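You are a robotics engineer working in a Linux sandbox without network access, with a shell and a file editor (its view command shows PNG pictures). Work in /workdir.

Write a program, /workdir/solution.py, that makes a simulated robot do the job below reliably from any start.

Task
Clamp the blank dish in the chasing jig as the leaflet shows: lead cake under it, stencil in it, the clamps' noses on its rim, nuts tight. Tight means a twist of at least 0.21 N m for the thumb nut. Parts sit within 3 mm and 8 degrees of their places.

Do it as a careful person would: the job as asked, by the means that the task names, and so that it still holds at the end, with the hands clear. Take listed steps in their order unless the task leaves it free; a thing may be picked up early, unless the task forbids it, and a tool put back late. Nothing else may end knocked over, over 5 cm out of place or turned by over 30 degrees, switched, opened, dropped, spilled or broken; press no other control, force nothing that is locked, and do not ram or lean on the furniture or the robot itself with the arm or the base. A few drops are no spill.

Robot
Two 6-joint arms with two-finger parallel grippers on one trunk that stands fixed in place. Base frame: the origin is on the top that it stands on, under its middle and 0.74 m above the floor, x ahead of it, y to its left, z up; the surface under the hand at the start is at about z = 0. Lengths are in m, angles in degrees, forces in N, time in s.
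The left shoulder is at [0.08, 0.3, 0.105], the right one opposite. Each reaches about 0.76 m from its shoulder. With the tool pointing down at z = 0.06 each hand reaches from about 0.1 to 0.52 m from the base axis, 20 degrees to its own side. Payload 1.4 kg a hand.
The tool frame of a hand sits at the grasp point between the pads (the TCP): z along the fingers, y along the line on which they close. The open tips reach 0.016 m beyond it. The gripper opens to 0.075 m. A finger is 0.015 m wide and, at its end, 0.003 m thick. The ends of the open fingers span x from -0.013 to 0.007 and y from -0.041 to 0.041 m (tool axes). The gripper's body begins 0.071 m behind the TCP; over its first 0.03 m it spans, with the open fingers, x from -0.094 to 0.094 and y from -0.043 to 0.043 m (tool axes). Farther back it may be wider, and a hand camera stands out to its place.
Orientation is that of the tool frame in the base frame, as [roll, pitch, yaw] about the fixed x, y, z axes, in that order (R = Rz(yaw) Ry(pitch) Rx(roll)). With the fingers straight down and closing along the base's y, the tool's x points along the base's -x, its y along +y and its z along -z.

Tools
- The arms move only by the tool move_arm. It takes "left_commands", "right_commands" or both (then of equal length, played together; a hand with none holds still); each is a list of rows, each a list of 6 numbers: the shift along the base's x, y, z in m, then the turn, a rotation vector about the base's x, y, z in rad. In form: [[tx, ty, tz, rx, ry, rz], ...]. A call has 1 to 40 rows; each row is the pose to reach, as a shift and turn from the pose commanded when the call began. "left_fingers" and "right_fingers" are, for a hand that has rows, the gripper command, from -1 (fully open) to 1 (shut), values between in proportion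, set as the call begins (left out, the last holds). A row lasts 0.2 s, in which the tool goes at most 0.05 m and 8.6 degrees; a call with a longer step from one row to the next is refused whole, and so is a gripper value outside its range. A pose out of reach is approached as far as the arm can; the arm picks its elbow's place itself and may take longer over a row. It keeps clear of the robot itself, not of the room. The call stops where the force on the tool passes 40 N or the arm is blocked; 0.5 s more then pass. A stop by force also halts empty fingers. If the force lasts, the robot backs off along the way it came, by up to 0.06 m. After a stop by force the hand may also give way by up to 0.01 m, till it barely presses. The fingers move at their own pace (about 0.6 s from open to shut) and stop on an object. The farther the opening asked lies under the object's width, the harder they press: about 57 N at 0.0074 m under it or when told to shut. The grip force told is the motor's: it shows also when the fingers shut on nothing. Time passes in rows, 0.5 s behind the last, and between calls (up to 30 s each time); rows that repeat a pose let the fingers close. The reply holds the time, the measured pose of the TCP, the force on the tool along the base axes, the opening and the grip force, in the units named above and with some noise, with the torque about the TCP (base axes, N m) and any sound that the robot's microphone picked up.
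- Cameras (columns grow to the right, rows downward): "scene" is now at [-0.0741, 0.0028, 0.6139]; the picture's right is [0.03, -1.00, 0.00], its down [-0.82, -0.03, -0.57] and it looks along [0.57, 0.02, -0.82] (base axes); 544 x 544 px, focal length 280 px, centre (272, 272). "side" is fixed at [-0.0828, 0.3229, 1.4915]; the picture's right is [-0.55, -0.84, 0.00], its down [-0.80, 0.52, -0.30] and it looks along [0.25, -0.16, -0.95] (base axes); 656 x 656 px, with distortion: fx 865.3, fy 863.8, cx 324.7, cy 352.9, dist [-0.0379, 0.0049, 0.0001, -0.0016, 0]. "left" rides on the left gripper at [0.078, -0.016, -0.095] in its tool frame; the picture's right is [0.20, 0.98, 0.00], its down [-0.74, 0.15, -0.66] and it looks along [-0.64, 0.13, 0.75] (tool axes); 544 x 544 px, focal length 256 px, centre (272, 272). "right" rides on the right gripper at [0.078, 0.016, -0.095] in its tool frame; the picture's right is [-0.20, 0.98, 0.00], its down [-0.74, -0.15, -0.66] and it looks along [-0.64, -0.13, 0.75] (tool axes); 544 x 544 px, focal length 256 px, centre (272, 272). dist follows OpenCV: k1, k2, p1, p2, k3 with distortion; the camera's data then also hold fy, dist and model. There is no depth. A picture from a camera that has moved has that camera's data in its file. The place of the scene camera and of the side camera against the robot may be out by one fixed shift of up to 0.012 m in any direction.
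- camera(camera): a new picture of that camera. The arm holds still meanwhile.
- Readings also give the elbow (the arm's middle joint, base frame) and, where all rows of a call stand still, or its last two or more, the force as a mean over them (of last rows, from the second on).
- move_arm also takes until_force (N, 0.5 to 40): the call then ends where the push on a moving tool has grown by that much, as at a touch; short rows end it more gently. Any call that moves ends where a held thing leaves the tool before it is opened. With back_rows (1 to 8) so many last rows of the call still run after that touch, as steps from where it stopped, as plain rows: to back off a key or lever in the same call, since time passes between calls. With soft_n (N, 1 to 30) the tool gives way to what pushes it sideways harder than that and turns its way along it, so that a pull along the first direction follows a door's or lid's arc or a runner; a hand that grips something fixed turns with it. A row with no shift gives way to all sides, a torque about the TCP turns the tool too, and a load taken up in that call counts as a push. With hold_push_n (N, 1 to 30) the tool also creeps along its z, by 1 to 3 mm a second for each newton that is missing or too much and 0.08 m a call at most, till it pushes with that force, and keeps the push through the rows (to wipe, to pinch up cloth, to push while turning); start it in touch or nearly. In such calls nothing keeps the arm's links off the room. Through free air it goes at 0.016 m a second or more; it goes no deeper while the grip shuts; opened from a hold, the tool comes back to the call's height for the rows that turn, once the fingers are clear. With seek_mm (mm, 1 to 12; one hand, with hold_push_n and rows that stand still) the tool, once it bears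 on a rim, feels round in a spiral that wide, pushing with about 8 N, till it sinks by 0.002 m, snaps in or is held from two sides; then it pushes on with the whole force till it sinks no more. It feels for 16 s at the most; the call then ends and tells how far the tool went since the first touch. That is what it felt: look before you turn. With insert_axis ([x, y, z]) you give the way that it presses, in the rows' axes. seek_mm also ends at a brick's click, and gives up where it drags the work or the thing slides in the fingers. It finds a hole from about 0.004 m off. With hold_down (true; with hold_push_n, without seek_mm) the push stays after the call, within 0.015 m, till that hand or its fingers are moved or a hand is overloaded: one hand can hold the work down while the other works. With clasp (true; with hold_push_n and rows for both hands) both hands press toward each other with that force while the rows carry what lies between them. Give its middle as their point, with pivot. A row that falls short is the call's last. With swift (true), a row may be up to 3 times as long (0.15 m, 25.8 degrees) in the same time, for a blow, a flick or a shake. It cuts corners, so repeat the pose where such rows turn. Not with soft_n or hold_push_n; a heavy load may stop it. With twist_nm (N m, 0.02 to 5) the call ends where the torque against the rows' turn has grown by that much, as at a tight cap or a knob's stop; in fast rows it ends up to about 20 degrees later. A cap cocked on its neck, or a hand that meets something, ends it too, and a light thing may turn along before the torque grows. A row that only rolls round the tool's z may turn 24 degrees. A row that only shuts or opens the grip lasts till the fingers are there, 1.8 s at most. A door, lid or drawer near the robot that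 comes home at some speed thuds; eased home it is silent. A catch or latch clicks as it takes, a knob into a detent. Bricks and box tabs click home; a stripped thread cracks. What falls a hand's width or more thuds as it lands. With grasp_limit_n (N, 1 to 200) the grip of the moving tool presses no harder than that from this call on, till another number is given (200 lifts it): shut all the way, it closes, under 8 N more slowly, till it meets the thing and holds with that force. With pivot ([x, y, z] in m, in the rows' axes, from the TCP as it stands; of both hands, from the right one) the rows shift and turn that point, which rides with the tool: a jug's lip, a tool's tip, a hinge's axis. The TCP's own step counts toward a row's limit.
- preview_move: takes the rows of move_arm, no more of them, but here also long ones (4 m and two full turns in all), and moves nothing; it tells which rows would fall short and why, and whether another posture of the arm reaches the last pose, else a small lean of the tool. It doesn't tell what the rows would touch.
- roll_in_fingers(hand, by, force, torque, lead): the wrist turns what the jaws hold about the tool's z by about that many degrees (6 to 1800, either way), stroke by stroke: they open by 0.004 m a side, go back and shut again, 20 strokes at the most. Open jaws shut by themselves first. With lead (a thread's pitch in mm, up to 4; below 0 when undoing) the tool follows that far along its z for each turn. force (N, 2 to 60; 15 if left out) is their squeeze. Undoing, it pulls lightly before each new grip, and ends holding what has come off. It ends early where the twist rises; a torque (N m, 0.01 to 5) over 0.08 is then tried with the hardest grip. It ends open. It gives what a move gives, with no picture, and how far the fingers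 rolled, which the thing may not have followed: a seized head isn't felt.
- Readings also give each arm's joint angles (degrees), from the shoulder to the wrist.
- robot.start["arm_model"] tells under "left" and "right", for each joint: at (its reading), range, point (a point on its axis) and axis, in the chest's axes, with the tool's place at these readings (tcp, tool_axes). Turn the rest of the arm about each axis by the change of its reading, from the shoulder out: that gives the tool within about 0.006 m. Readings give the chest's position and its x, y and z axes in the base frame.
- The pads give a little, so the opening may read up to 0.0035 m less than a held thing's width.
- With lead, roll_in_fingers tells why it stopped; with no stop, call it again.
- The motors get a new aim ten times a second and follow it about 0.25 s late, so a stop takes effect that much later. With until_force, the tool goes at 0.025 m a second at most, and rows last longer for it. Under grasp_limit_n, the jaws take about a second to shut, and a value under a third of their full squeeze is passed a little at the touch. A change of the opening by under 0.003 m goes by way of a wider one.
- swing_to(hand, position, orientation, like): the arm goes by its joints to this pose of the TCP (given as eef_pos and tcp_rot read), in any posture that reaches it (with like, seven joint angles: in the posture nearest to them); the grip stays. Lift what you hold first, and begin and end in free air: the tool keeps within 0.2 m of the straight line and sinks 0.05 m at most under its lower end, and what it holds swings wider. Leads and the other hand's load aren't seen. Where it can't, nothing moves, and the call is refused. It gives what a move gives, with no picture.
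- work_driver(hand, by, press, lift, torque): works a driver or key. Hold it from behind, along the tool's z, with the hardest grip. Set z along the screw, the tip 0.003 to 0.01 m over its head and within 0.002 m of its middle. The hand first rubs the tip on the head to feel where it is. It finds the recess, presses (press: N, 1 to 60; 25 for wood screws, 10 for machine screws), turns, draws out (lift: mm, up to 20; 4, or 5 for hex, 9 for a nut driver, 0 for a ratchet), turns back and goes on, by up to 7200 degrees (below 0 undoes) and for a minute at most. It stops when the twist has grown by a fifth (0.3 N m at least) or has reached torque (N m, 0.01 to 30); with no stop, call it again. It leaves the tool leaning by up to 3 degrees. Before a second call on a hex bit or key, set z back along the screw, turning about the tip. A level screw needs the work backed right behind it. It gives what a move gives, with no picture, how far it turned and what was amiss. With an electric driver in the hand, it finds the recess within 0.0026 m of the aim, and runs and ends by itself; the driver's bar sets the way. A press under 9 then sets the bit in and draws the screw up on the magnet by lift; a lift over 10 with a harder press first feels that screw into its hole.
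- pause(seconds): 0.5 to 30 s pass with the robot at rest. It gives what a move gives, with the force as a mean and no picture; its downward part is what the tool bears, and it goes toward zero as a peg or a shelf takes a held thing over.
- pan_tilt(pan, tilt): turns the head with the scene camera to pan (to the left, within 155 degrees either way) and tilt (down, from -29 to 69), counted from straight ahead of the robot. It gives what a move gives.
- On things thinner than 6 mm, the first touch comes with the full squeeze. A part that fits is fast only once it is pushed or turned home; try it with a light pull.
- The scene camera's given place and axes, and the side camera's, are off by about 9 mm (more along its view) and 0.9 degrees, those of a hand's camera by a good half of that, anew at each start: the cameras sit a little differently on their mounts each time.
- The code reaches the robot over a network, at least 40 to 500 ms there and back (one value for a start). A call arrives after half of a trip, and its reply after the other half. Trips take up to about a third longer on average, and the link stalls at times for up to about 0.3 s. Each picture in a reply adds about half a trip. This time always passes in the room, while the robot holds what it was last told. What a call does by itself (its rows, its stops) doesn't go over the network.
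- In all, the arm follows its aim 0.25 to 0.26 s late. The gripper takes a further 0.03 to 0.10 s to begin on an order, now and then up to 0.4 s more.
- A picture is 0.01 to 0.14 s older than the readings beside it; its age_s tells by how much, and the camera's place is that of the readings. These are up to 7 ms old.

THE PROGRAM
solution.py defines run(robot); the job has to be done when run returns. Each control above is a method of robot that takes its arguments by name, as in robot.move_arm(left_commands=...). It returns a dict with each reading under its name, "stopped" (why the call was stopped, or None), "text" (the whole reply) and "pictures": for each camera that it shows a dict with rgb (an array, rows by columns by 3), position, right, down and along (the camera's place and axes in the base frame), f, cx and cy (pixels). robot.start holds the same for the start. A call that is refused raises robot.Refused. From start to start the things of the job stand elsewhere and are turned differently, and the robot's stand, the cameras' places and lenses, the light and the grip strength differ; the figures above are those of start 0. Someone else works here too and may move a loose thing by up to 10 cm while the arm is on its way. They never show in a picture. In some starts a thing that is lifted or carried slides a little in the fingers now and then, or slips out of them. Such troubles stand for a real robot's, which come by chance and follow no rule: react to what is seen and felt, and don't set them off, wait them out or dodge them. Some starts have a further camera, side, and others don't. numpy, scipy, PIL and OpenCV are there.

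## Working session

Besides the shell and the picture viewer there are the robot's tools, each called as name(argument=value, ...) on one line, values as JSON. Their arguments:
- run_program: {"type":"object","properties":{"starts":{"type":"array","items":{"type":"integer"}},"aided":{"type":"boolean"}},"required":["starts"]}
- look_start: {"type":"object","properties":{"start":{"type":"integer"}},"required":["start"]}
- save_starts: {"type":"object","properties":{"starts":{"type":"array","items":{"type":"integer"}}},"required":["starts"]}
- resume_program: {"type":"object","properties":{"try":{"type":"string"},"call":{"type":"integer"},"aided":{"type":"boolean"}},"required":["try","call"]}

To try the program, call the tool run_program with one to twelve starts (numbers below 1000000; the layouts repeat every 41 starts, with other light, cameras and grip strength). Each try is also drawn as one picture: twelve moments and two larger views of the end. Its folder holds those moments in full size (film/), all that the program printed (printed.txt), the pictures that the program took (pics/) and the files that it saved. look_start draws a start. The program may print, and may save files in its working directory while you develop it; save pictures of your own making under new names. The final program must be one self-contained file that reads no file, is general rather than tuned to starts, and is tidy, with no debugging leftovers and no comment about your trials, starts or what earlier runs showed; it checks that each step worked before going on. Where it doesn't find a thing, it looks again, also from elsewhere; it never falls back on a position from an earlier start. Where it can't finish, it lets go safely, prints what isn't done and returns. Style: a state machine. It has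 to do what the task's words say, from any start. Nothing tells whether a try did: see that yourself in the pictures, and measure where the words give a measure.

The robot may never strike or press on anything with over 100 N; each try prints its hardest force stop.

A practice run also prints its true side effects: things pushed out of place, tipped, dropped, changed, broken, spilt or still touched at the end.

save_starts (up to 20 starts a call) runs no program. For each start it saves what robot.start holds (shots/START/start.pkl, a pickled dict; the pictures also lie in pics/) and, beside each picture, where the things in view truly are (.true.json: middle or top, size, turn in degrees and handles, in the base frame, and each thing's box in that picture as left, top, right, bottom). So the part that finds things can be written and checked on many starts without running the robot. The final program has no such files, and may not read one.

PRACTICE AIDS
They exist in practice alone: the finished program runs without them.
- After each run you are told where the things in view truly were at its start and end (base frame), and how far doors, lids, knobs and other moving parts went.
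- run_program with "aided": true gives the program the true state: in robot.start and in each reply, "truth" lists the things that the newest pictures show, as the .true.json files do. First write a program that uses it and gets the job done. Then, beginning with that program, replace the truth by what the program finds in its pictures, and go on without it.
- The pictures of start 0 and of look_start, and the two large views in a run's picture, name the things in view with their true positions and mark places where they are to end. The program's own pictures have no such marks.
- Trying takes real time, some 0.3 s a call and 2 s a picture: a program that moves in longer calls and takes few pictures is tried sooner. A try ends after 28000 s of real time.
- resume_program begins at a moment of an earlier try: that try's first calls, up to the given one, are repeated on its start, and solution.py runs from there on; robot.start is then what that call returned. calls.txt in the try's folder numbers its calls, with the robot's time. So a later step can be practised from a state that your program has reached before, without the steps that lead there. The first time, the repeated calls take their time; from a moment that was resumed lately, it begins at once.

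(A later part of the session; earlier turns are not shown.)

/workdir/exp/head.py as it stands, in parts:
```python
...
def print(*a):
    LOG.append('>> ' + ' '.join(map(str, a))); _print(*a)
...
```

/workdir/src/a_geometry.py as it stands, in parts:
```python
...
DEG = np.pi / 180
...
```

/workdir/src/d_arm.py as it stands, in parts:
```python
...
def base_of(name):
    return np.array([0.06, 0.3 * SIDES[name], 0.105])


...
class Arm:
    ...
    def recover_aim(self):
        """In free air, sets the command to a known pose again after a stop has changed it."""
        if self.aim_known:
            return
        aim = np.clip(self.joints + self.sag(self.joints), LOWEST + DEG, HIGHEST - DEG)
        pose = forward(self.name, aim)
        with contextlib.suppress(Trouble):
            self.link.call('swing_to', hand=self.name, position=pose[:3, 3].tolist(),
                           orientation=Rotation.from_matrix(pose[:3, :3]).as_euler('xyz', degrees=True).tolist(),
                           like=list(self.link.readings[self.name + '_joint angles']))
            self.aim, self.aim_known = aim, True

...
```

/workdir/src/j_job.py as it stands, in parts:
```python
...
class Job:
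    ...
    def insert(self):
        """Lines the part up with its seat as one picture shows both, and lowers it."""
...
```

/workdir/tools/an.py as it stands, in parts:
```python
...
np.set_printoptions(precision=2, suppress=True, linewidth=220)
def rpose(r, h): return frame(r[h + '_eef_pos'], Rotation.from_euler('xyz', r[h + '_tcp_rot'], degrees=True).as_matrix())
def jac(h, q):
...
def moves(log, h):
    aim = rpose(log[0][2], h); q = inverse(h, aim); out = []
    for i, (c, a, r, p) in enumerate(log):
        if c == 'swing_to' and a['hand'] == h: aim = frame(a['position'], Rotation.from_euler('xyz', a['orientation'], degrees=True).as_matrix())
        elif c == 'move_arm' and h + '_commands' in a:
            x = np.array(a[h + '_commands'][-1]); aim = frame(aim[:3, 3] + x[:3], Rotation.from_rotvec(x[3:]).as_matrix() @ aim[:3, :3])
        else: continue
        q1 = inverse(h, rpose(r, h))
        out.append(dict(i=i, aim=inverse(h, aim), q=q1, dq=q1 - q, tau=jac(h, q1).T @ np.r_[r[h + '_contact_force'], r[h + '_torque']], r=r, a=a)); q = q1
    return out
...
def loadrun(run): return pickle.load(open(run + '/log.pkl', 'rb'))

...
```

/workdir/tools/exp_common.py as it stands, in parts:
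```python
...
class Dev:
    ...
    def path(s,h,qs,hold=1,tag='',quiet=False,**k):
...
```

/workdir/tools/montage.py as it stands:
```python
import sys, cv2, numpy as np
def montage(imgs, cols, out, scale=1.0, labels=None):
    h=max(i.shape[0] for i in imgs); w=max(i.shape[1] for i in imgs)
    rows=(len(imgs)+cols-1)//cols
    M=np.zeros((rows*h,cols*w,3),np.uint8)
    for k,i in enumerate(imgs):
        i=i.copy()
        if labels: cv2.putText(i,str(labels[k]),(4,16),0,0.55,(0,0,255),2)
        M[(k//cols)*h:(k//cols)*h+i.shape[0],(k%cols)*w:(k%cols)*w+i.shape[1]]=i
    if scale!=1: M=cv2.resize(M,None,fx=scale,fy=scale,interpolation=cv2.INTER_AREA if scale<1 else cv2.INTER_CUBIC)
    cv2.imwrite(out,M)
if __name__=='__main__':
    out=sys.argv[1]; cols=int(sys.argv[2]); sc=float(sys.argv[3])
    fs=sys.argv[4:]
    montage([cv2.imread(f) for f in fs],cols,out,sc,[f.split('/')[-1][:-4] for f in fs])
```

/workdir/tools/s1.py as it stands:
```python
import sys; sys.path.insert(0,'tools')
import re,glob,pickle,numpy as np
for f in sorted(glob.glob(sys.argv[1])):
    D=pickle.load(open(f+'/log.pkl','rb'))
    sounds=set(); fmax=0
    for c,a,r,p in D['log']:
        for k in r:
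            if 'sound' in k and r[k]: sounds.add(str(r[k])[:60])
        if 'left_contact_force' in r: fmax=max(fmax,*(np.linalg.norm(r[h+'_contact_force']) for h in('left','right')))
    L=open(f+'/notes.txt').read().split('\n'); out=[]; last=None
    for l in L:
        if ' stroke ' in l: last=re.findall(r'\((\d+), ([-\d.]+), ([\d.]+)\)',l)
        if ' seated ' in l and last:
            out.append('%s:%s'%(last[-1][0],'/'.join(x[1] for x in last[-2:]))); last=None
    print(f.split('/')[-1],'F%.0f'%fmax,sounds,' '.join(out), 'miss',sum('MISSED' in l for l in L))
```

```bash
cd /workdir && export OMP_NUM_THREADS=1 OPENBLAS_NUM_THREADS=1 && python3 tools/s1.py 'runs/025_start*' | cut -c1-220; echo; grep -B5 -A3 ">> drag" runs/025_start15/notes.txt | cut -c1-200;  echo; grep -B4 -A2 ">> \(grasp\|approach\)" runs/025_start7/notes.txt | cut -c1-200
```

```text
025_start1 F16 set() 2190:0.5/0.64 2220:0.19/0.84 2212:0.24/0.63 2227:0.14/0.74 2235:0.79 2242:0.08/0.69 miss 1
025_start15 F20 set() 2212:0.25/0.75 2190:0.52/0.59 2197:0.5/0.63 2242:0.11/0.84 2205:0.78 2212:0.8 miss 0
025_start19 F17 set() 2205:0.46/0.56 2182:0.45/0.62 2182:0.25/0.65 2220:0.81 2212:0.14/0.72 2212:0.08/0.72 miss 0
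025_start2 F18 set() 2190:0.49/0.58 2212:0.48/0.55 2220:0.1/0.62 2205:0.71 2227:0.74 2235:0.61 miss 4
025_start27 F15 set() 2197:0.56/0.6 2190:0.52/0.64 2190:0.53/0.59 2212:0.7 2205:0.89 2205:0.69 miss 1
025_start28 F19 set() 2212:0.16/0.64 2197:0.53/0.65 2190:0.55/0.73 2242:0.18/0.83 2212:0.73 2205:0.74 miss 0
025_start29 F18 set() 2197:0.56/0.75 2182:0.22/0.58 2220:0.07/0.78 2212:0.82 2197:0.79 2235:0.76 miss 0
025_start3 F17 set() 2190:0.5/0.56 2190:0.25/0.56 2182:0.22/0.61 miss 13
025_start30 F17 set() 2197:0.54/0.65 2190:0.55/0.64 2190:0.56/0.67 2212:0.85 2205:0.84 2205:0.76 miss 2
025_start6 F18 set() 2197:0.52/0.66 2190:0.43/0.55 2220:0.21/0.57 2212:0.85 2205:0.77 2242:0.5/0.73 miss 0
025_start7 F16 set() 2220:0.24/0.68 2227:0.25/0.83 2190:0.5/0.65 2242:0.56/0.8 2257:0.26/0.9 2205:0.78 miss 0
025_start8 F17 set() 2182:0.42/0.52 2190:0.54/0.69 2205:0.53/0.72 2197:0.68 2227:0.48/0.83 2220:0.73 miss 0

108 t354 choose
108 t354 approach
108 t354 plan stencil left [717.5 314.1  15.2] [-138.4    6.7  -97.5] 36.3 0.0 [679.2 316.    0. ] [ 0.  0. -0.]
110 t361 locate [769.3 319.3   0.9] [0. 0. 0.] off [ 2.3 -1.7  0.9] yaw -0 tilt 0 False [1.0, 0.0]
110 t361 drag
>> drag: the left arm stopped: stopped in row 19 (left hand): the arm was blocked; the commanded pose is now the measured one
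117 t383 recover
120 t390 choose
120 t390 approach

280 t644 approach
280 t644 plan nut left [165.  276.3  18.7] [-180.  -10. -135.] 11.7 0.0263 False
282 t648 locate [166.  277.6   0.2] [ 0.  0. -0.] off [ 0.  -1.4 -0.3] yaw 0 tilt 0 False [0.82, 0.0]
282 t648 grasp
>> grasp: the left arm stopped: out of reach
284 t654 recover
286 t658 choose
--
310 t701 approach
310 t701 plan nut left [165.6 277.2  18.7] [-180.  -10. -135.] 13.0 0.0263 False
312 t705 locate [166.2 276.7   0.1] [ 0.  0. -0.] off [ 0.2 -2.3 -0.4] yaw 0 tilt 0 False [0.97, 0.0]
312 t705 grasp
>> grasp: the left arm stopped: out of reach
314 t711 recover
316 t715 choose
316 t715 approach
316 t715 plan nut left [166.2 275.8  19.1] [180. -20.  90.] 16.1 0.0263 False
>> approach: the left arm stopped: stopped in row 20 (left hand): the arm was blocked (arm near the robot's body); the commanded pose is now the measured one
318 t721 recover
320 t725 choose
320 t725 approach
320 t725 plan nut left [164.8 275.2  17.8] [-180.    0. -135.] 17.5 0.0263 False
>> approach: the left arm stopped: out of reach
323 t733 recover
325 t737 choose
325 t737 approach
325 t737 plan nut left [166.2 275.8  19.1] [180. -20.  90.] 18.0 0.0263 False
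>> approach: the left arm stopped: out of reach
328 t744 recover
330 t748 choose
330 t748 approach
330 t748 plan nut left [163.3 275.   18.7] [-180.   10. -150.] 19.9 0.0263 False
>> approach: the left arm stopped: out of reach
333 t755 recover
335 t759 choose
```

```bash
cd /workdir && export OMP_NUM_THREADS=1 OPENBLAS_NUM_THREADS=1 && python3 - <<'E'
import sys; sys.path.insert(0,'tools')
from an import *
def dump(run,lo,hi,h):
    D=loadrun(run)
    for i in range(lo,hi):
        c,a,r,p=D['log'][i]
        if c=='camera': continue
        t=r['text']; k=t.find('out of reach')
        print(i,c,len(a.get(h+'_commands',[])),np.round(r[h+'_eef_pos'],4),r[h+'_contact_force'],r[h+'_joint angles'],r['stopped'], t[max(k-60,0):k+260].replace('\n',' ') if k>0 else '')
dump('runs/025_start15',109,121,'left'); print()
dump('runs/025_start7',281,287,'left'); dump('runs/025_start7',317,340,'left')
E
sed -n '/^335 t759 choose/,/^372/p' runs/025_start7/notes.txt | cut -c1-180 | head -30
```

```text
109 move_arm 18 [0.69 0.31 0.07] [-12.2, -0.6, -1.8] [-4.8, 53.3, 0.0, 52.7, 32.7, 89.2, 72.8] None 
111 move_arm 11 [0.71 0.31 0.02] [-17.0, -2.6, -0.3] [-4.9, 60.4, 0.0, 48.7, 29.1, 89.2, 72.8] None 
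112 move_arm 6 [0.72 0.31 0.02] [-18.8, -1.2, -1.3] [-4.8, 62.1, 0.0, 46.9, 29.3, 90.4, 72.8] None 
113 move_arm 3 [0.72 0.31 0.02] [-20.2, -1.6, -1.8] [-4.7, 62.9, 0.0, 45.5, 29.7, 90.9, 72.8] None 
114 move_arm 3 [0.72 0.31 0.02] [6.8, -0.4, 1.9] [-4.9, 62.8, 0.0, 45.9, 29.5, 89.2, 72.8] None 
115 move_arm 4 [0.72 0.31 0.02] [-3.0, -0.1, -0.6] [-4.8, 62.8, 0.0, 45.8, 29.9, 90.4, 72.8] None 
116 move_arm 4 [0.72 0.31 0.01] [5.6, -0.1, 2.5] [-5.0, 62.8, 0.0, 46.7, 28.9, 89.4, 72.8] None 
117 move_arm 19 [0.72 0.31 0.01] [-0.6, 0.6, 1.6] [-5.2, 62.8, 0.0, 47.5, 27.4, 87.9, 72.8] stopped in row 19 (left hand): the arm was blocked; the commanded pose is now the measured one 
118 move_arm 7 [0.75 0.31 0.07] [-13.4, -1.9, -0.6] [-5.3, 63.1, 0.0, 40.3, 24.3, 87.2, 73.6] None 
119 move_arm 16 [0.79 0.31 0.13] [-5.0, -0.3, 1.0] [-5.2, 72.9, 0.0, 16.1, 27.8, 87.0, 74.5] None  87.0, 74.5] left_elbow: [0.3288, 0.3262, 0.1835] left hand out of reach, approached as far as the arm can: row 9 (row 9: the arm is stretched; short by 0.008 m and 0.0 degrees) right_eef_pos: [-0.107, -0.5855, 0.2037] right_tcp_rot: [-179.7, 16.1, 59.1] right_contact_force: [-1.0, 0.3, -0.5] right_torque: [0.01, -0.01
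120 move_arm 4 [0.75 0.31 0.04] [17.7, 1.7, 2.2] [-5.3, 65.0, 0.0, 41.2, 24.3, 86.7, 74.9] None 

281 move_arm 12 [0.17 0.28 0.08] [3.7, -1.3, 3.7] [-8.0, -22.2, 0.0, 135.8, 74.1, 85.9, 34.8] None 
283 move_arm 7 [0.16 0.28 0.06] [0.0, -2.3, 2.7] [-8.2, -20.8, 0.0, 137.8, 72.1, 86.0, 34.6] None 86.0, 34.6] left_elbow: [-0.0155, 0.2898, 0.3508] left hand out of reach, approached as far as the arm can: row 3 (row 3: the arm would meet the robot's body; short by 0.011 m and 0.0 degrees) right_eef_pos: [-0.1017, -0.5795, 0.2026] right_tcp_rot: [-179.9, 14.6, 59.4] right_contact_force: [-0.1, -0.8, -0.4] right_tor
284 move_arm 2 [0.16 0.28 0.06] [-1.3, -3.9, -1.5] [-8.4, -20.7, 0.0, 137.8, 72.1, 86.0, 34.3] None 
285 move_arm 5 [0.16 0.28 0.06] [-0.7, -1.7, 1.6] [-8.4, -20.2, 0.0, 137.8, 72.0, 85.9, 34.3] None 
286 move_arm 9 [0.16 0.28 0.11] [0.1, -3.1, -4.0] [-8.5, -21.8, 0.0, 128.8, 82.1, 86.0, 34.3] None 
317 swing_to 0 [0.16 0.28 0.11] [1.2, 0.3, -1.4] [-8.9, -21.9, 0.0, 128.5, 82.5, 86.0, 34.7] None 
318 move_arm 23 [0.17 0.28 0.08] [-1.5, -1.8, -3.1] [39.5, -19.0, 0.0, 134.5, 76.3, 101.6, -26.9] stopped in row 20 (left hand): the arm was blocked (arm near the robot's body); the commanded pose is now the measured one 
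319 move_arm 5 [0.17 0.28 0.08] [-1.5, -2.0, -3.0] [39.5, -19.1, 0.0, 134.4, 76.3, 101.6, -26.3] None 
320 move_arm 10 [0.17 0.28 0.13] [-1.4, 1.3, -4.7] [39.3, -20.6, 0.0, 123.7, 86.8, 101.6, -25.4] None 
321 swing_to 0 [0.17 0.28 0.13] [0.7, 0.0, 1.1] [39.5, -20.6, 0.0, 123.7, 86.8, 101.6, -25.5] None 
322 move_arm 21 [0.16 0.28 0.08] [0.5, -2.0, 3.4] [3.5, -30.6, 0.0, 136.3, 74.5, 92.5, 35.5] None 92.5, 35.5] left_elbow: [-0.0542, 0.3076, 0.3348] left hand out of reach, approached as far as the arm can: row 18 (row 18: the arm would meet the robot's body; short by 0.003 m and 4.0 degrees) right_eef_pos: [-0.1011, -0.5791, 0.2035] right_tcp_rot: [-180.0, 14.7, 59.3] right_contact_force: [0.4, -0.5, -0.4] right_to
323 move_arm 4 [0.16 0.27 0.1 ] [-2.9, 1.8, -4.3] [12.0, -30.0, 0.0, 133.2, 76.1, 92.4, 24.5] None 
324 move_arm 5 [0.16 0.27 0.09] [0.1, -2.1, 2.1] [11.4, -30.1, 0.0, 133.3, 76.0, 92.2, 24.5] None 
325 move_arm 9 [0.16 0.27 0.14] [-3.6, 0.0, -6.1] [10.9, -28.2, 0.0, 123.1, 85.1, 92.0, 25.0] None 
326 swing_to 0 [0.16 0.27 0.14] [2.3, -1.1, 1.3] [10.9, -28.2, 0.0, 123.1, 85.0, 92.1, 25.0] None 
327 move_arm 18 [0.17 0.27 0.08] [1.5, 1.1, 2.6] [45.1, -17.2, 0.0, 135.1, 76.5, 101.8, -32.2] None 01.8, -32.2] left_elbow: [0.0201, 0.3416, 0.3572] left hand out of reach, approached as far as the arm can: row 15 (row 15: the arm would meet the robot's body; short by 0.002 m and 5.0 degrees) right_eef_pos: [-0.1011, -0.5791, 0.2035] right_tcp_rot: [-180.0, 14.7, 59.3] right_contact_force: [0.9, 0.4, 0.4] right_torq
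328 move_arm 4 [0.17 0.28 0.08] [-2.1, -2.3, -3.8] [37.0, -17.2, 0.0, 133.6, 76.4, 101.9, -22.9] None 
329 move_arm 5 [0.17 0.28 0.08] [0.4, -0.2, 2.8] [37.4, -17.1, 0.0, 133.8, 76.3, 101.9, -23.3] None 
330 move_arm 7 [0.17 0.28 0.11] [1.0, 2.7, -4.9] [37.7, -18.1, 0.0, 129.4, 81.8, 102.2, -23.7] None 
331 swing_to 0 [0.17 0.28 0.1 ] [0.6, 0.5, 0.4] [37.7, -18.0, 0.0, 129.4, 81.8, 102.1, -23.6] None 
332 move_arm 19 [0.17 0.28 0.08] [1.8, -2.3, 2.8] [10.5, -38.3, 0.0, 139.8, 70.2, 98.2, 37.1] None 98.2, 37.1] left_elbow: [-0.0789, 0.3271, 0.3113] left hand out of reach, approached as far as the arm can: row 17 (row 17: the arm would meet the robot's body; short by 0.004 m and 1.0 degrees) right_eef_pos: [-0.1011, -0.5791, 0.2036] right_tcp_rot: [-180.0, 14.7, 59.3] right_contact_force: [1.1, -0.1, -0.5] right_to
333 move_arm 4 [0.19 0.24 0.1 ] [-1.9, 4.2, -3.7] [23.4, -36.2, 0.0, 133.4, 66.8, 97.5, 37.0] None 
334 move_arm 5 [0.19 0.24 0.1 ] [3.5, 2.3, 2.7] [23.5, -36.2, 0.0, 133.5, 67.3, 97.5, 38.6] None 
335 move_arm 9 [0.19 0.24 0.14] [-0.7, 4.2, -5.0] [24.5, -34.0, 0.0, 123.1, 77.3, 97.5, 40.4] None 
336 swing_to 0 [0.19 0.24 0.14] [1.1, 1.1, 0.1] [24.5, -34.0, 0.0, 123.1, 77.3, 97.6, 40.5] None 
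337 move_arm 6 [0.16 0.28 0.07] [-0.6, -3.3, 2.1] [2.5, -28.3, 0.0, 138.2, 71.6, 91.6, 31.3] None 
339 move_arm 27 [0.17 0.26 0.08] [2.2, 0.9, 2.1] [57.5, -4.2, 0.0, 132.9, 78.0, 106.3, -30.6] None 
335 t759 choose
335 t759 approach
335 t759 plan nut left [164.5 275.7  17.8] [-180.    0. -150.] 20.0 0.0263 False
338 t762 locate [166.5 277.6  -0.4] [ 0.  0. -0.] off [ 0.5 -1.4 -0.9] yaw 0 tilt 0 False [0.93, 0.0]
338 t762 plan nut left [166.5 275.4  19. ] [-180.  -30.   90.] 20.5 0.0263 False
340 t774 locate [167.4 277.1  -1. ] [ 0.  0. -0.] off [ 1.4 -1.9 -1.5] yaw 0 tilt 0 False [0.43, 0.0]
340 t774 grasp
342 t780 locate [167.9 277.2  -1.4] [ 0.  0. -0.] off [ 1.9 -1.8 -1.9] yaw 0 tilt 0
345 t786 shut [ 0.5 -0.4  0.1 -0.   0.1  0.2] 0.0267
347 t789 hold 347 [-1.3  0.3  0.9] [ 0.  -0.4  0. ] 0.82 56 off [ 0.8 -1.7 -2.1] yaw -0 tilt 1
347 t789 carry
349 t799 insert
350 t799 jig 350 [-1.1  1.3  0.7] [-0.1  0.3  0.2] 0.75 165
350 t799 hold 350 [0.3 0.1 0. ] [-0.   0.2 -0. ] 0.89 56 off [-1.  -0.3 -2.8] yaw -0 tilt 1
350 t799 miss [  1.   -0.3 -40.3]
353 t803 jig 353 [0.5 1.4 1.2] [-0.1  0.6  0.1] 0.85 127
353 t803 hold 353 [ 0.4  0.1 -0.2] [0. 0. 0.] 0.96 56 off [-0.6  0.1 -2.9] yaw -0 tilt 2
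353 t803 miss [1.3 0.4 1.5]
356 t806 jig 356 [-0.2  1.1  1.3] [-0.1  0.6  0.1] 0.87 132
356 t806 hold 356 [ 0.1  0.  -0.1] [ 0. -0.  0.] 0.93 56 off [-1.  -0.7 -1.7] yaw -0 tilt 2
356 t806 miss [-0.  -0.  -0.6]
357 t810 dipped [0.3 0.3 3.6] [1.8 0.9 0.2]
358 t811 lower [-0.5  0.1 -2.9] [-0.2  0.1 -0.1]
358 t811 home [-0.5  0.1 -2.9] [-0.2  0.1 -0.1]
362 t818 inspect
363 t818 jig 363 [-1.  -0.   0.8] [-0.1  0.3 -0.1] 0.88 157
363 t818 seated [-0.  -0.3 -0.3] [0.2 0.  0. ] 0.88 76 true [-43.3 -74.4  83. ] tilt 0
363 t818 choose
363 t818 tighten
363 t818 left 28 [-2.   0.  14.3] [180.   0. 180.]
```

```bash
cd /workdir && export OMP_NUM_THREADS=1 OPENBLAS_NUM_THREADS=1 && sed -n '/^108 t354 choose/,/grasp/p' runs/025_start15/notes.txt | cut -c1-200 | head -40; python3 - <<'E'
import sys; sys.path.insert(0,'tools')
from an import *
D=loadrun('runs/025_start15')
c,a,r,p=D['log'][117]; print(np.round(np.array(a['left_commands'])*[1e3,1e3,1e3,57.3,57.3,57.3],1)); print(r['text'][:900])
print(D['log'][116][2]['left_eef_pos'], r['left_eef_pos'])
E
```

```text
108 t354 choose
108 t354 approach
108 t354 plan stencil left [717.5 314.1  15.2] [-138.4    6.7  -97.5] 36.3 0.0 [679.2 316.    0. ] [ 0.  0. -0.]
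110 t361 locate [769.3 319.3   0.9] [0. 0. 0.] off [ 2.3 -1.7  0.9] yaw -0 tilt 0 False [1.0, 0.0]
110 t361 drag
>> drag: the left arm stopped: stopped in row 19 (left hand): the arm was blocked; the commanded pose is now the measured one
117 t383 recover
120 t390 choose
120 t390 approach
120 t390 plan stencil left [717.7 317.3  15.2] [-138.4    6.7  -97.5] 40.3 0.0 [679.3 319.3   0. ] [0. 0. 0.]
123 t395 locate [764.1 318.8   2. ] [0. 0. 0.] off [ 1.1 -1.2  2. ] yaw -0 tilt 0 False [1.0, 0.0]
123 t395 drag
129 t414 pressed [-0.7  0.7 -2.4] [-0.3  2.2  1.3] [-0.2 -0.1 -0.1] [-3.9, -0.4, 11.2]
130 t421 pressed [ 0.6 -4.9 -1.6] [ 16.5  65.7 -58.7] [ 0.2  0.9 -0.2] [9.6, 0.2, 6.8]
131 t426 withdraw
134 t431 choose
134 t431 approach
134 t431 plan stencil left [670.6 310.9  35.2] [ 180.   35. -180.] 13.4 0.0205 False
136 t439 locate [676.4 307.6  -0.1] [0. 0. 0.] off [ 1.4 -3.4 -0.1] yaw -0 tilt 0 False [1.0, 0.0]
136 t439 grasp
[[ -2.5  -0.   -5.3   0.1   0.9   0. ]
 [ -5.   -0.1 -10.6   0.1   1.7   0. ]
 [ -7.6  -0.1 -15.8   0.2   2.6   0. ]
 [-10.2  -0.2 -20.9   0.2   3.4   0. ]
 [-12.9  -0.2 -26.1   0.3   4.3   0. ]
 [-15.6  -0.3 -31.2   0.3   5.2   0. ]
 [-18.4  -0.4 -36.2   0.4   6.   -0. ]
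 [-21.3  -0.4 -41.2   0.4   6.9  -0. ]
 [-24.2  -0.5 -46.1   0.5   7.8  -0. ]
 [-27.1  -0.6 -51.    0.6   8.6  -0. ]
 [-30.1  -0.6 -55.9   0.6   9.5  -0.1]
 [-33.2  -0.7 -60.7   0.7  10.3  -0.1]
 [-36.2  -0.8 -65.5   0.7  11.2  -0.1]
 [-39.4  -0.9 -70.2   0.8  12.1  -0.1]
 [-42.6  -1.  -74.8   0.9  12.9  -0.1]
 [-43.1  -0.2 -78.    0.8  13.   -0.1]
 [-43.6   0.5 -81.1   0.7  13.   -0. ]
 [-43.6   0.5 -81.1   0.7  13.   -0. ]
 [-43.6   0.5 -81.1   0.7  13.   -0. ]]
t: 382.8
left_eef_pos: [0.7183, 0.3124, 0.0117]
left_tcp_rot: [-138.6, 10.0, -99.0]
left_contact_force: [-0.6, 0.6, 1.6]
left_mean force: [2.21, -0.15, 11.75]
left_torque: [0.02, 0.09, -0.01]
left_gripper_width: 0.0001
left_finger_force: 42.3
left_joint angles: [-5.2, 62.8, 0.0, 47.5, 27.4, 87.9, 72.8]
left_elbow: [0.3125, 0.3231, 0.2241]
right_eef_pos: [-0.107, -0.5855, 0.2036]
right_tcp_rot: [-179.7, 16.1, 59.1]
right_contact_force: [0.6, 1.0, -0.4]
right_mean force: [0.13, 0.48, -0.26]
right_torque: [0.0, 0.04, -0.01]
right_gripper_width: 0.0751
right_finger_force: 0.0
right_joint angles: [-120.2, 10.5, 0.0, 74.2, 79.2, 90.5, 0.7]
right_elbow: [0.0257, -0.359, 0.3659]
left joints allow a turn about the tool's z of: [40.0, -40.0]
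chest position: [-0.0001, -0.0002, 0.1049]
chest axes: [[1.0, 0.0, 0.0001], [0.0, 1.0, 0.0], [-0.0001, 0.0, 1.0]]
head pan, tilt: [39.9, 60.1]
stops so far: 1
[0.7169, 0.3132, 0.0131] [0.7183, 0.3124, 0.0117]
```

```bash
cd /workdir && export OMP_NUM_THREADS=1 OPENBLAS_NUM_THREADS=1 && python3 - <<'E'
import sys; sys.path.insert(0,'tools')
from an import *
for run in sorted(glob.glob('runs/02[0125]_start*')):
    try: N=open(run+'/notes.txt').read().split('\n')
    except: continue
    idx=[int(l.split()[0]) for l in N if ' pressed ' in l]
    if not idx: continue
    D=loadrun(run)
    for i in idx[::2]:
        c,a,r,p=D['log'][i]; h='left' if 'left_commands' in a else 'right'
        x=np.array(a[h+'_commands'][-1]); r2=D['log'][i+1][2]; y=np.array(D['log'][i+1][1].get(h+'_commands',[[0]*6])[-1])
        p0=np.array(D['log'][i-1][2][h+'_eef_pos'])
        print(run[5:],i,'reach %.2f'%np.linalg.norm((r[h+'_eef_pos']-base_of(h))[:2]),'lead %.0f %.1f'%(np.linalg.norm(p0+x[:3]-r[h+'_eef_pos'])*1e3,np.linalg.norm(x[3:])/DEG),'end lead %.0f'%(np.linalg.norm(p0+x[:3]+y[:3]-r2[h+'_eef_pos'])*1e3),r.get(h+'_mean force'),r2.get(h+'_mean force'))
E
echo; grep -B4 -A3 ">> \(drag\|approach\)" runs/025_start3/notes.txt | cut -c1-190
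```

```text
234 t544 approach
234 t544 plan clamp right [ 122.8 -212.3   26.3] [180.   0. 180.] 33.1 0.0 [ 202.8 -167.3    0. ] [ 0.   0.  23.4]
236 t555 locate [ 122.9 -210.    -1. ] [ 0.   0.  18.9] off [ 2.5 -1.1 -1. ] yaw 2 tilt 0 False [0.71, 0.0]
236 t555 drag
>> drag: the right arm stopped: out of reach
238 t566 recover
240 t571 choose
240 t571 approach
--
245 t588 locate [ 123.  -210.4   -0.3] [ 0.  0. 18.] off [ 2.5 -1.5 -0.3] yaw 1 tilt 0 False [0.72, 0.48]
245 t588 plan clamp right [ 121.  -210.4   26.3] [180.   0. 180.] 38.9 0.0 [ 200.9 -165.4    0. ] [ 0.  0. 18.]
247 t600 locate [ 121.7 -210.3   -1. ] [ 0.  0. 18.] off [ 1.3 -1.4 -1. ] yaw 1 tilt 0 False [0.68, 0.49]
247 t600 drag
>> drag: the right arm stopped: out of reach
249 t615 recover
251 t620 choose
251 t620 approach
--
256 t637 plan clamp right [ 120.7 -210.4   26.3] [180.   0. 180.] 43.1 0.0 [ 200.7 -165.4    0. ] [ 0.   0.  18.2]
258 t650 locate [ 121.5 -210.1    0.6] [ 0.   0.  17.5] off [ 1.1 -1.3  0.6] yaw 1 tilt 0 False [0.75, 0.52]
258 t650 plan clamp right [ 118.3 -211.1   18.2] [-180.    10.  -162.5] 19.9 0.0195 False
260 t658 locate [ 123.1 -210.3   -0.3] [ 0.  0. 18.] off [ 2.7 -1.5 -0.3] yaw 1 tilt 0 False [0.73, 0.49]
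>> approach: no grip of the clamp holds up to a close look
260 t658 recover
262 t674 choose
262 t674 approach
--
266 t691 plan clamp right [ 120.9 -210.5   26.3] [180.   0. 180.] 47.0 0.0 [ 200.8 -165.5    0. ] [ 0.  0. 18.]
268 t705 locate [ 121.3 -210.1    0.4] [ 0.   0.  17.6] off [ 0.9 -1.2  0.4] yaw 1 tilt 0 False [0.8, 0.5]
268 t705 plan clamp right [ 118.1 -211.1   18.2] [-180.    10.  -162.4] 19.8 0.0195 False
270 t713 locate [ 123.1 -210.3   -0.2] [ 0.   0.  18.1] off [ 2.7 -1.5 -0.2] yaw 1 tilt 0 False [0.71, 0.55]
>> approach: no grip of the clamp holds up to a close look
270 t713 recover
272 t728 choose
272 t728 approachTraceback (most recent call last):
  File "<stdin>", line 8, in <module>
  File "/workdir/tools/an.py", line 42, in loadrun
    def loadrun(run): return pickle.load(open(run + '/log.pkl', 'rb'))
                             ~~~~~~~~~~~^^^^^^^^^^^^^^^^^^^^^^^^^^^^^^
EOFError: Ran out of input
```

```bash
cd /workdir && export OMP_NUM_THREADS=1 OPENBLAS_NUM_THREADS=1 && df -h /workdir | tail -1; python3 - <<'E'
import sys; sys.path.insert(0,'tools')
from an import *
for run in sorted(glob.glob('runs/02[125]_start*')):
    try: N=open(run+'/notes.txt').read().split('\n')
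    except: continue
    idx=[int(l.split()[0]) for l in N if ' pressed ' in l]
    if not idx: continue
    try: D=loadrun(run)
    except: continue
    for i in idx[::2]:
        c,a,r,p=D['log'][i]; h='left' if 'left_commands' in a else 'right'
        x=np.array(a[h+'_commands'][-1]); r2=D['log'][i+1][2]; y=np.array(D['log'][i+1][1].get(h+'_commands',[[0]*6])[-1])
        p0=np.array(D['log'][i-1][2][h+'_eef_pos'])
        print(run[5:],i,'reach %.2f'%np.linalg.norm((r[h+'_eef_pos']-base_of(h))[:2]),'lead %.0f %.1f'%(np.linalg.norm(p0+x[:3]-r[h+'_eef_pos'])*1e3,np.linalg.norm(x[3:])/DEG),'end lead %.0f'%(np.linalg.norm(p0+x[:3]+y[:3]-r2[h+'_eef_pos'])*1e3),r.get(h+'_mean force'),r2.get(h+'_mean force'))
E
sed -n '/^272 t728 approach/,/carry/p' runs/025_start3/notes.txt | cut -c1-170; grep -n "MISSED\|plan nut\|>>\|dipped\|lower" runs/025_start3/notes.txt | cut -c1-150 | tail -60
```

```text
/dev/vda        252G  6.4G   75G   8% /
021_start0 43 reach 0.36 lead 17 1.4 end lead 22 [0.17, -0.49, 11.65] [7.63, 0.67, 11.08]
021_start0 56 reach 0.36 lead 36 6.7 end lead 12 [0.07, -0.11, 15.63] [-7.3, -5.4, 5.51]
021_start0 70 reach 0.40 lead 49 9.4 end lead 32 [-1.35, -0.86, 11.94] [-8.02, 1.84, 6.07]
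021_start0 83 reach 0.38 lead 17 3.2 end lead 20 [0.75, -1.79, 12.31] [7.15, 1.3, 4.75]
021_start0 96 reach 0.40 lead 88 17.9 end lead 53 [-2.41, -0.49, 21.24] [-9.66, -26.7, 26.52]
021_start15 45 reach 0.66 lead 76 12.0 end lead 74 [2.35, 0.31, 12.73] [9.59, -0.62, 7.14]
021_start15 60 reach 0.57 lead 60 9.3 end lead 66 [9.02, 0.71, 12.24] [10.12, -1.25, 8.32]
021_start20 46 reach 0.66 lead 78 13.1 end lead 76 [-4.05, -0.98, 11.44] [9.13, 4.44, 6.84]
021_start20 60 reach 0.58 lead 43 7.6 end lead 53 [-0.55, 0.26, 8.44] [9.07, 1.3, 7.86]
021_start9 46 reach 0.41 lead 20 1.1 end lead 29 [9.96, 1.34, 13.32] [9.69, -0.81, 10.89]
021_start9 59 reach 0.35 lead 36 6.8 end lead 42 [-2.49, 0.07, 14.86] [4.09, -2.96, 10.33]
021_start9 75 reach 0.38 lead 52 10.2 end lead 36 [-2.73, -0.67, 16.24] None
021_start9 89 reach 0.31 lead 13 1.1 end lead 37 [7.66, 0.47, 4.69] [-0.43, -0.4, -5.41]
021_start9 104 reach 0.40 lead 48 8.4 end lead 112 [-15.45, 2.98, 15.86] [-1.02, 0.35, -5.63]
022_start20 121 reach 0.66 lead 75 12.0 end lead 73 [-11.61, -3.18, 10.23] [9.53, 4.18, 6.54]
025_start15 129 reach 0.65 lead 74 11.8 end lead 67 [-4.74, -0.07, 11.11] [9.48, -0.44, 6.82]
272 t728 approach
272 t728 plan clamp right [ 121.1 -210.3   26.3] [180.   0. 180.] 50.8 0.0 [ 201.  -165.3    0. ] [ 0.   0.  18.1]
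274 t737 locate [ 122.3 -209.1    0.2] [ 0.   0.  17.4] off [ 1.9 -0.2  0.2] yaw 0 tilt 0 False [0.76, 0.5]
274 t737 plan clamp right [ 119.1 -210.1   18.2] [-180.    10.  -162.6] 18.8 0.0195 False
276 t745 locate [ 122.9 -210.6   -0.2] [ 0.   0.  17.9] off [ 2.5 -1.7 -0.2] yaw 1 tilt 0 False [0.7, 0.49]
276 t745 plan clamp right [ 120.9 -210.6   26.3] [180.   0. 180.] 50.9 0.0 [ 200.8 -165.6    0. ] [ 0.   0.  17.9]
278 t758 locate [ 121.6 -210.3    0.3] [ 0.   0.  17.3] off [ 1.1 -1.4  0.3] yaw 0 tilt 0 False [0.77, 0.49]
278 t758 grasp
280 t767 locate [ 123.5 -209.4   -0.6] [ 0.   0.  18.3] off [ 3.1 -0.6 -0.6] yaw 1 tilt 0
284 t776 shut [-0.3 -0.4  0.2  0.   0.   0.1] 0.0194
286 t779 hold 286 [-0.6 -0.3  0.1] [ 0.2 -0.3  0.3] 0.85 76 off [ 4.  -2.  -1.1] yaw 1 tilt 0
286 t779 carry
153:227 t530 dipped [-1.   0.2 26.8] [-0.2 -0.6 -0.2]
154:228 t533 lower [ 0.2 -0.1 13. ] [-0.2 -0.4 -0.1]
165:>> drag: the right arm stopped: out of reach
176:>> drag: the right arm stopped: out of reach
188:>> approach: no grip of the clamp holds up to a close look
200:>> approach: no grip of the clamp holds up to a close look
222:294 t795 dipped [ 0.4  1.1 24.8] [0.1 0.8 0.1]
223:295 t797 lower [ 0.5 -0.9 11. ] [ 0.1  0.5 -0.3]
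231:301 t808 plan nut right [ 384.3 -332.6   19.1] [-180.  -20. -120.] 5.8 0.0263 False
257:366 t921 dipped [ 0.6 -0.7  6.4] [ 0.4  0.5 -0.1]
258:367 t924 lower [-0.2 -0.3  7. ] [-0.6  0.9  0.1]
259:367 t924 MISSED 0
279:396 t969 dipped [ 0.7 -2.6  6. ] [0.2 0.3 0.2]
280:397 t972 lower [-0.8 -2.1  6.6] [-1.2  0.8  0. ]
281:397 t972 MISSED 1
301:421 t1008 dipped [ 0.5 -0.5  7.6] [0.7 0.6 0.1]
302:422 t1011 lower [-0.8 -0.   8.1] [-0.7  1.2 -0. ]
303:422 t1011 MISSED 2
323:455 t1067 dipped [-1.1  1.   6.8] [ 0.5  0.8 -0.4]
324:456 t1070 lower [-3.1  1.   7.6] [-0.6  1.2 -0.2]
325:456 t1070 MISSED 3
345:480 t1106 dipped [ 0.5 -0.4  6.6] [0.6 0.2 0.3]
346:481 t1109 lower [ 1.  -0.5  6.9] [-1.2  0.7 -0.2]
347:481 t1109 MISSED 4
367:523 t1176 dipped [1.4 1.1 6.7] [ 0.4  0.3 -0.3]
368:524 t1179 lower [0.3 1.6 7.4] [-0.8  0.7 -0.4]
369:524 t1179 MISSED 5
389:552 t1222 dipped [ 1.4 -1.5  5.9] [0.1 0.1 0.3]
390:553 t1225 lower [-0.4 -0.4  6.4] [-0.2  0.3  0. ]
391:553 t1225 MISSED 6
392:>> insert: the nut does not go onto the stud
400:565 t1253 plan nut right [ 523.4 -441.9   19.1] [180. -20.  60.] 6.2 0.0263 False
404:567 t1263 plan nut right [ 480.7 -356.    19.1] [180. -20.  90.] 5.9 0.0263 False
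430:595 t1323 dipped [ 0.3 -0.4  6.7] [0.4 0.  0.2]
431:596 t1326 lower [ 0.2 -0.6  7.7] [-1.   0.6  0.1]
432:596 t1326 MISSED 0
452:628 t1374 dipped [ 0.1 -0.3  6.6] [ 0.3 -0.  -0. ]
453:629 t1378 lower [ 0.  -0.2  7.4] [-0.9  0.5 -0.1]
454:629 t1378 MISSED 1
474:651 t1408 dipped [ 0.1 -0.3  6. ] [0.7 0.  0. ]
475:652 t1412 lower [-0.4 -0.4  6.8] [-0.8  0.6  0. ]
476:652 t1412 MISSED 2
496:671 t1439 dipped [-0.9  0.6  5.8] [ 0.6 -0.3 -0.1]
497:672 t1442 lower [-1.5  0.6  6.7] [-0.8  0.4 -0.1]
498:672 t1442 MISSED 3
518:697 t1480 dipped [ 1.  -0.4  6.6] [ 0.3 -0.6  0.1]
519:698 t1483 lower [ 1.8 -0.6  6.2] [-0.9  0.8 -0.1]
520:698 t1483 MISSED 4
540:713 t1505 dipped [1.  1.1 6.8] [ 0.4 -0.3 -0.1]
541:714 t1508 lower [1.1 1.2 5.7] [-0.6  0.1 -0.1]
542:714 t1508 MISSED 5
562:733 t1535 dipped [-0.5 -1.6  5.1] [ 0.8  0.6 -0.1]
563:734 t1538 lower [-0.8 -2.2 -4. ] [-0.1 -0.2  0.1]
570:739 t1546 plan nut right [472.4 -56.1  19. ] [-180.    20.  -119.9] 3.9 0.0263 False
584:760 t1598 dipped [-0.8  0.8  2.7] [-0.4  0.6 -0.4]
585:761 t1601 lower [-0.  -1.3  0.4] [-0.3 -0.5 -0.4]
600:780 t1660 plan nut right [ 448.1 -438.    18.7] [180.  10. 165.] 1.4 0.0263 False
617:805 t1717 dipped [-0.3  0.4 -0.4] [0.4 1.7 0.3]
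618:806 t1719 lower [-0.5  0.8 -0. ] [-0.1 -0.2  0.2]
680:>> The dish is clamped in the jig.
```

```bash
cd /workdir && sed -n '231,262p;392,432p' runs/025_start3/notes.txt | cut -c1-150; grep "^[0-9]* t[0-9]* \(left\|right\) \[" runs/025_start3/notes.txt | cut -c1-200
```

```text
301 t808 plan nut right [ 384.3 -332.6   19.1] [-180.  -20. -120.] 5.8 0.0263 False
303 t812 locate [ 378.6 -335.8   -0.3] [0. 0. 0.] off [ 0.6 -1.8 -0.8] yaw -0 tilt 0 False [0.92, 0.0]
303 t812 grasp
305 t819 locate [ 380.3 -333.5   -0.7] [0. 0. 0.] off [ 2.3  0.5 -1.2] yaw -0 tilt 0
311 t830 shut [-0.3  0.9  1.   0.1  0.2 -0.1] 0.0262
313 t833 hold 313 [-1.6 -0.2  1.2] [ 0.  -1.5  0. ] 0.81 57 off [ 2.9 -0.1 -0.9] yaw -0 tilt 1
313 t833 carry
314 t839 insert
315 t839 jig 315 [ 0.9 -2.4  1.9] [ 0.3 -0.2 -0.3] 0.61 260
315 t839 hold 315 [ 0.1 -0.  -0.2] [ 0.   0.8 -0. ] 0.95 57 off [ 1.7 -0.4 -0.7] yaw -0 tilt 2
315 t839 miss [  1.   -5.9 -41.6]
323 t854 jig 323 [ 2.7 -3.1  2.3] [ 0.2  0.1 -0.8] 0.68 211
323 t854 hold 323 [-0.1 -0.1 -0. ] [-0.   0.3 -0. ] 0.9 57 off [ 3.7 -1.7  0.3] yaw -0 tilt 2
323 t854 miss [ 0.1 -1.  -2.7]
337 t874 jig 337 [ 2.  -2.4  2.2] [ 0.3  0.5 -0.8] 0.69 205
337 t874 hold 337 [-0.2  0.   0.2] [-0.   0.3 -0. ] 0.85 57 off [ 2.4 -0.6 -0. ] yaw -0 tilt 1
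337 t874 miss [-1.5  0.4  1.9]
346 t888 jig 346 [ 1.9 -2.5  1.7] [ 0.3  0.6 -0.7] 0.7 206
346 t888 hold 346 [-0.1  0.   0.1] [-0.   0.2 -0. ] 0.87 57 off [ 2.5 -0.7 -0.8] yaw -0 tilt 1
346 t888 miss [-1.6  0.7 -3.2]
356 t903 jig 356 [ 2.2 -2.8  1.9] [ 0.2  0.7 -0.7] 0.69 206
356 t903 hold 356 [-0.1 -0.   0.2] [-0.   0.1 -0. ] 0.84 57 off [ 2.6 -1.7 -0.1] yaw -0 tilt 1
356 t903 miss [-1.4  0.5 -1.6]
365 t917 jig 365 [ 2.7 -3.1  2. ] [ 0.1  0.6 -0.8] 0.67 207
365 t917 hold 365 [-0. -0.  0.] [0.  0.3 0. ] 0.89 56 off [ 3.1 -1.5 -0.2] yaw -0 tilt 0
365 t917 miss [-1.5 -0.1 -0.2]
366 t921 dipped [ 0.6 -0.7  6.4] [ 0.4  0.5 -0.1]
367 t924 lower [-0.2 -0.3  7. ] [-0.6  0.9  0.1]
367 t924 MISSED 0
368 t926 insert
369 t926 jig 369 [ 2.4 -3.2  1.9] [-0.2 -0.1 -0.3] 0.7 218
369 t926 hold 369 [-0.1  0.1  0. ] [-0.   0.1 -0. ] 0.86 57 off [ 3.  -1.7 -0.7] yaw -0 tilt 1
>> insert: the nut does not go onto the stud
554 t1227 recover
555 t1229 carry
555 t1229 cannot go on inf [-3.34 -0.45  2.57 -0.08  1.35 -0.03]
557 t1238 put_down
558 t1238 hold 558 [-0.   0.  -0.3] [ 0.  -0.1 -0. ] 0.93 55 off [ 2.4 -1.5 -1.8] yaw -0 tilt 2
565 t1253 choose
565 t1253 approach
565 t1253 plan nut right [ 523.4 -441.9   19.1] [180. -20.  60.] 6.2 0.0263 False
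567 t1263 not located
567 t1263 choose
567 t1263 approach
567 t1263 plan nut right [ 480.7 -356.    19.1] [180. -20.  90.] 5.9 0.0263 False
569 t1270 locate [ 476.3 -354.2   -0.2] [ 0.  0. -0.] off [ 1.3  2.8 -0.7] yaw -0 tilt 0 False [0.87, 0.0]
569 t1270 grasp
571 t1276 locate [ 477.7 -357.    -0.8] [ 0.  0. -0.] off [ 2.7 -0.  -1.3] yaw -0 tilt 0
576 t1286 shut [-0.8  1.2 -0.6 -0.3 -0.   0. ] 0.0249
578 t1289 hold 578 [-0.9 -0.3  1. ] [-0.  -1.6 -0. ] 0.86 54 off [1.3 0.6 0.1] yaw -0 tilt 0
578 t1289 carry
580 t1300 insert
581 t1300 jig 581 [ 0.9 -2.2  1.6] [-0.1  0.2 -0.3] 0.68 227
581 t1300 hold 581 [0.1 0.1 0.8] [ 0.  -0.4 -0. ] 0.72 54 off [1.9 0.1 3.5] yaw -0 tilt 1
581 t1300 miss [  2.6  -1.6 -36.8]
585 t1307 jig 585 [ 2.8 -2.6  2. ] [ 0.   0.2 -0.7] 0.64 205
585 t1307 hold 585 [-0.1  0.1  0.7] [-0.   0.1 -0. ] 0.7 54 off [ 4.3 -1.8  3.1] yaw -0 tilt 1
585 t1307 miss [ 0.1 -1.8  2.9]
588 t1312 jig 588 [ 2.4 -2.9  1.9] [ 0.2  0.2 -0.7] 0.76 183
588 t1312 hold 588 [-0.2  0.   0.3] [0.  0.1 0. ] 0.76 54 off [ 4.4 -2.3  2.5] yaw -0 tilt 0
588 t1312 miss [-1.5  0.1  0.5]
591 t1315 jig 591 [ 2.8 -2.8  2.5] [ 0.2  0.2 -0.8] 0.77 186
591 t1315 hold 591 [-0.3 -0.   0.4] [ 0.  -0.3  0. ] 0.71 54 off [ 4.1 -2.1  2.3] yaw -0 tilt 1
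591 t1315 miss [-0.9 -0.3  2.3]
593 t1318 jig 593 [ 2.8 -2.9  2.9] [ 0.3  0.2 -0.8] 0.75 185
593 t1318 hold 593 [-0.2 -0.   0.3] [0. 0. 0.] 0.81 54 off [ 3.8 -1.9  3.1] yaw -0 tilt 0
593 t1318 miss [-1.6  0.4  1.9]
594 t1318 jig 594 [ 2.8 -2.8  3. ] [ 0.3  0.1 -0.8] 0.77 185
594 t1318 hold 594 [-0.3 -0.   0.3] [-0.  -0.2 -0. ] 0.81 54 off [ 3.7 -1.9  2.8] yaw -0 tilt 0
594 t1318 miss [-1.4  0.3  2.3]
595 t1323 dipped [ 0.3 -0.4  6.7] [0.4 0.  0.2]
596 t1326 lower [ 0.2 -0.6  7.7] [-1.   0.6  0.1]
596 t1326 MISSED 0
12 t47 left [-0.02  0.51 -0.    0.7  -0.87 -0.73] [  2.32  -1.55  -3.35   1.57 -19.35] [3.8 4.  6.8] [-0.1 -0.  -0.1] 1.0
22 t90 right [-0.38  0.87 -0.03  1.08 -2.01  1.09] [  5.74  -4.35  -4.04   4.18 -23.21] [-0.9  7.  -1.7] [-0.3  0.   0.3] 0.9928466081619263
```

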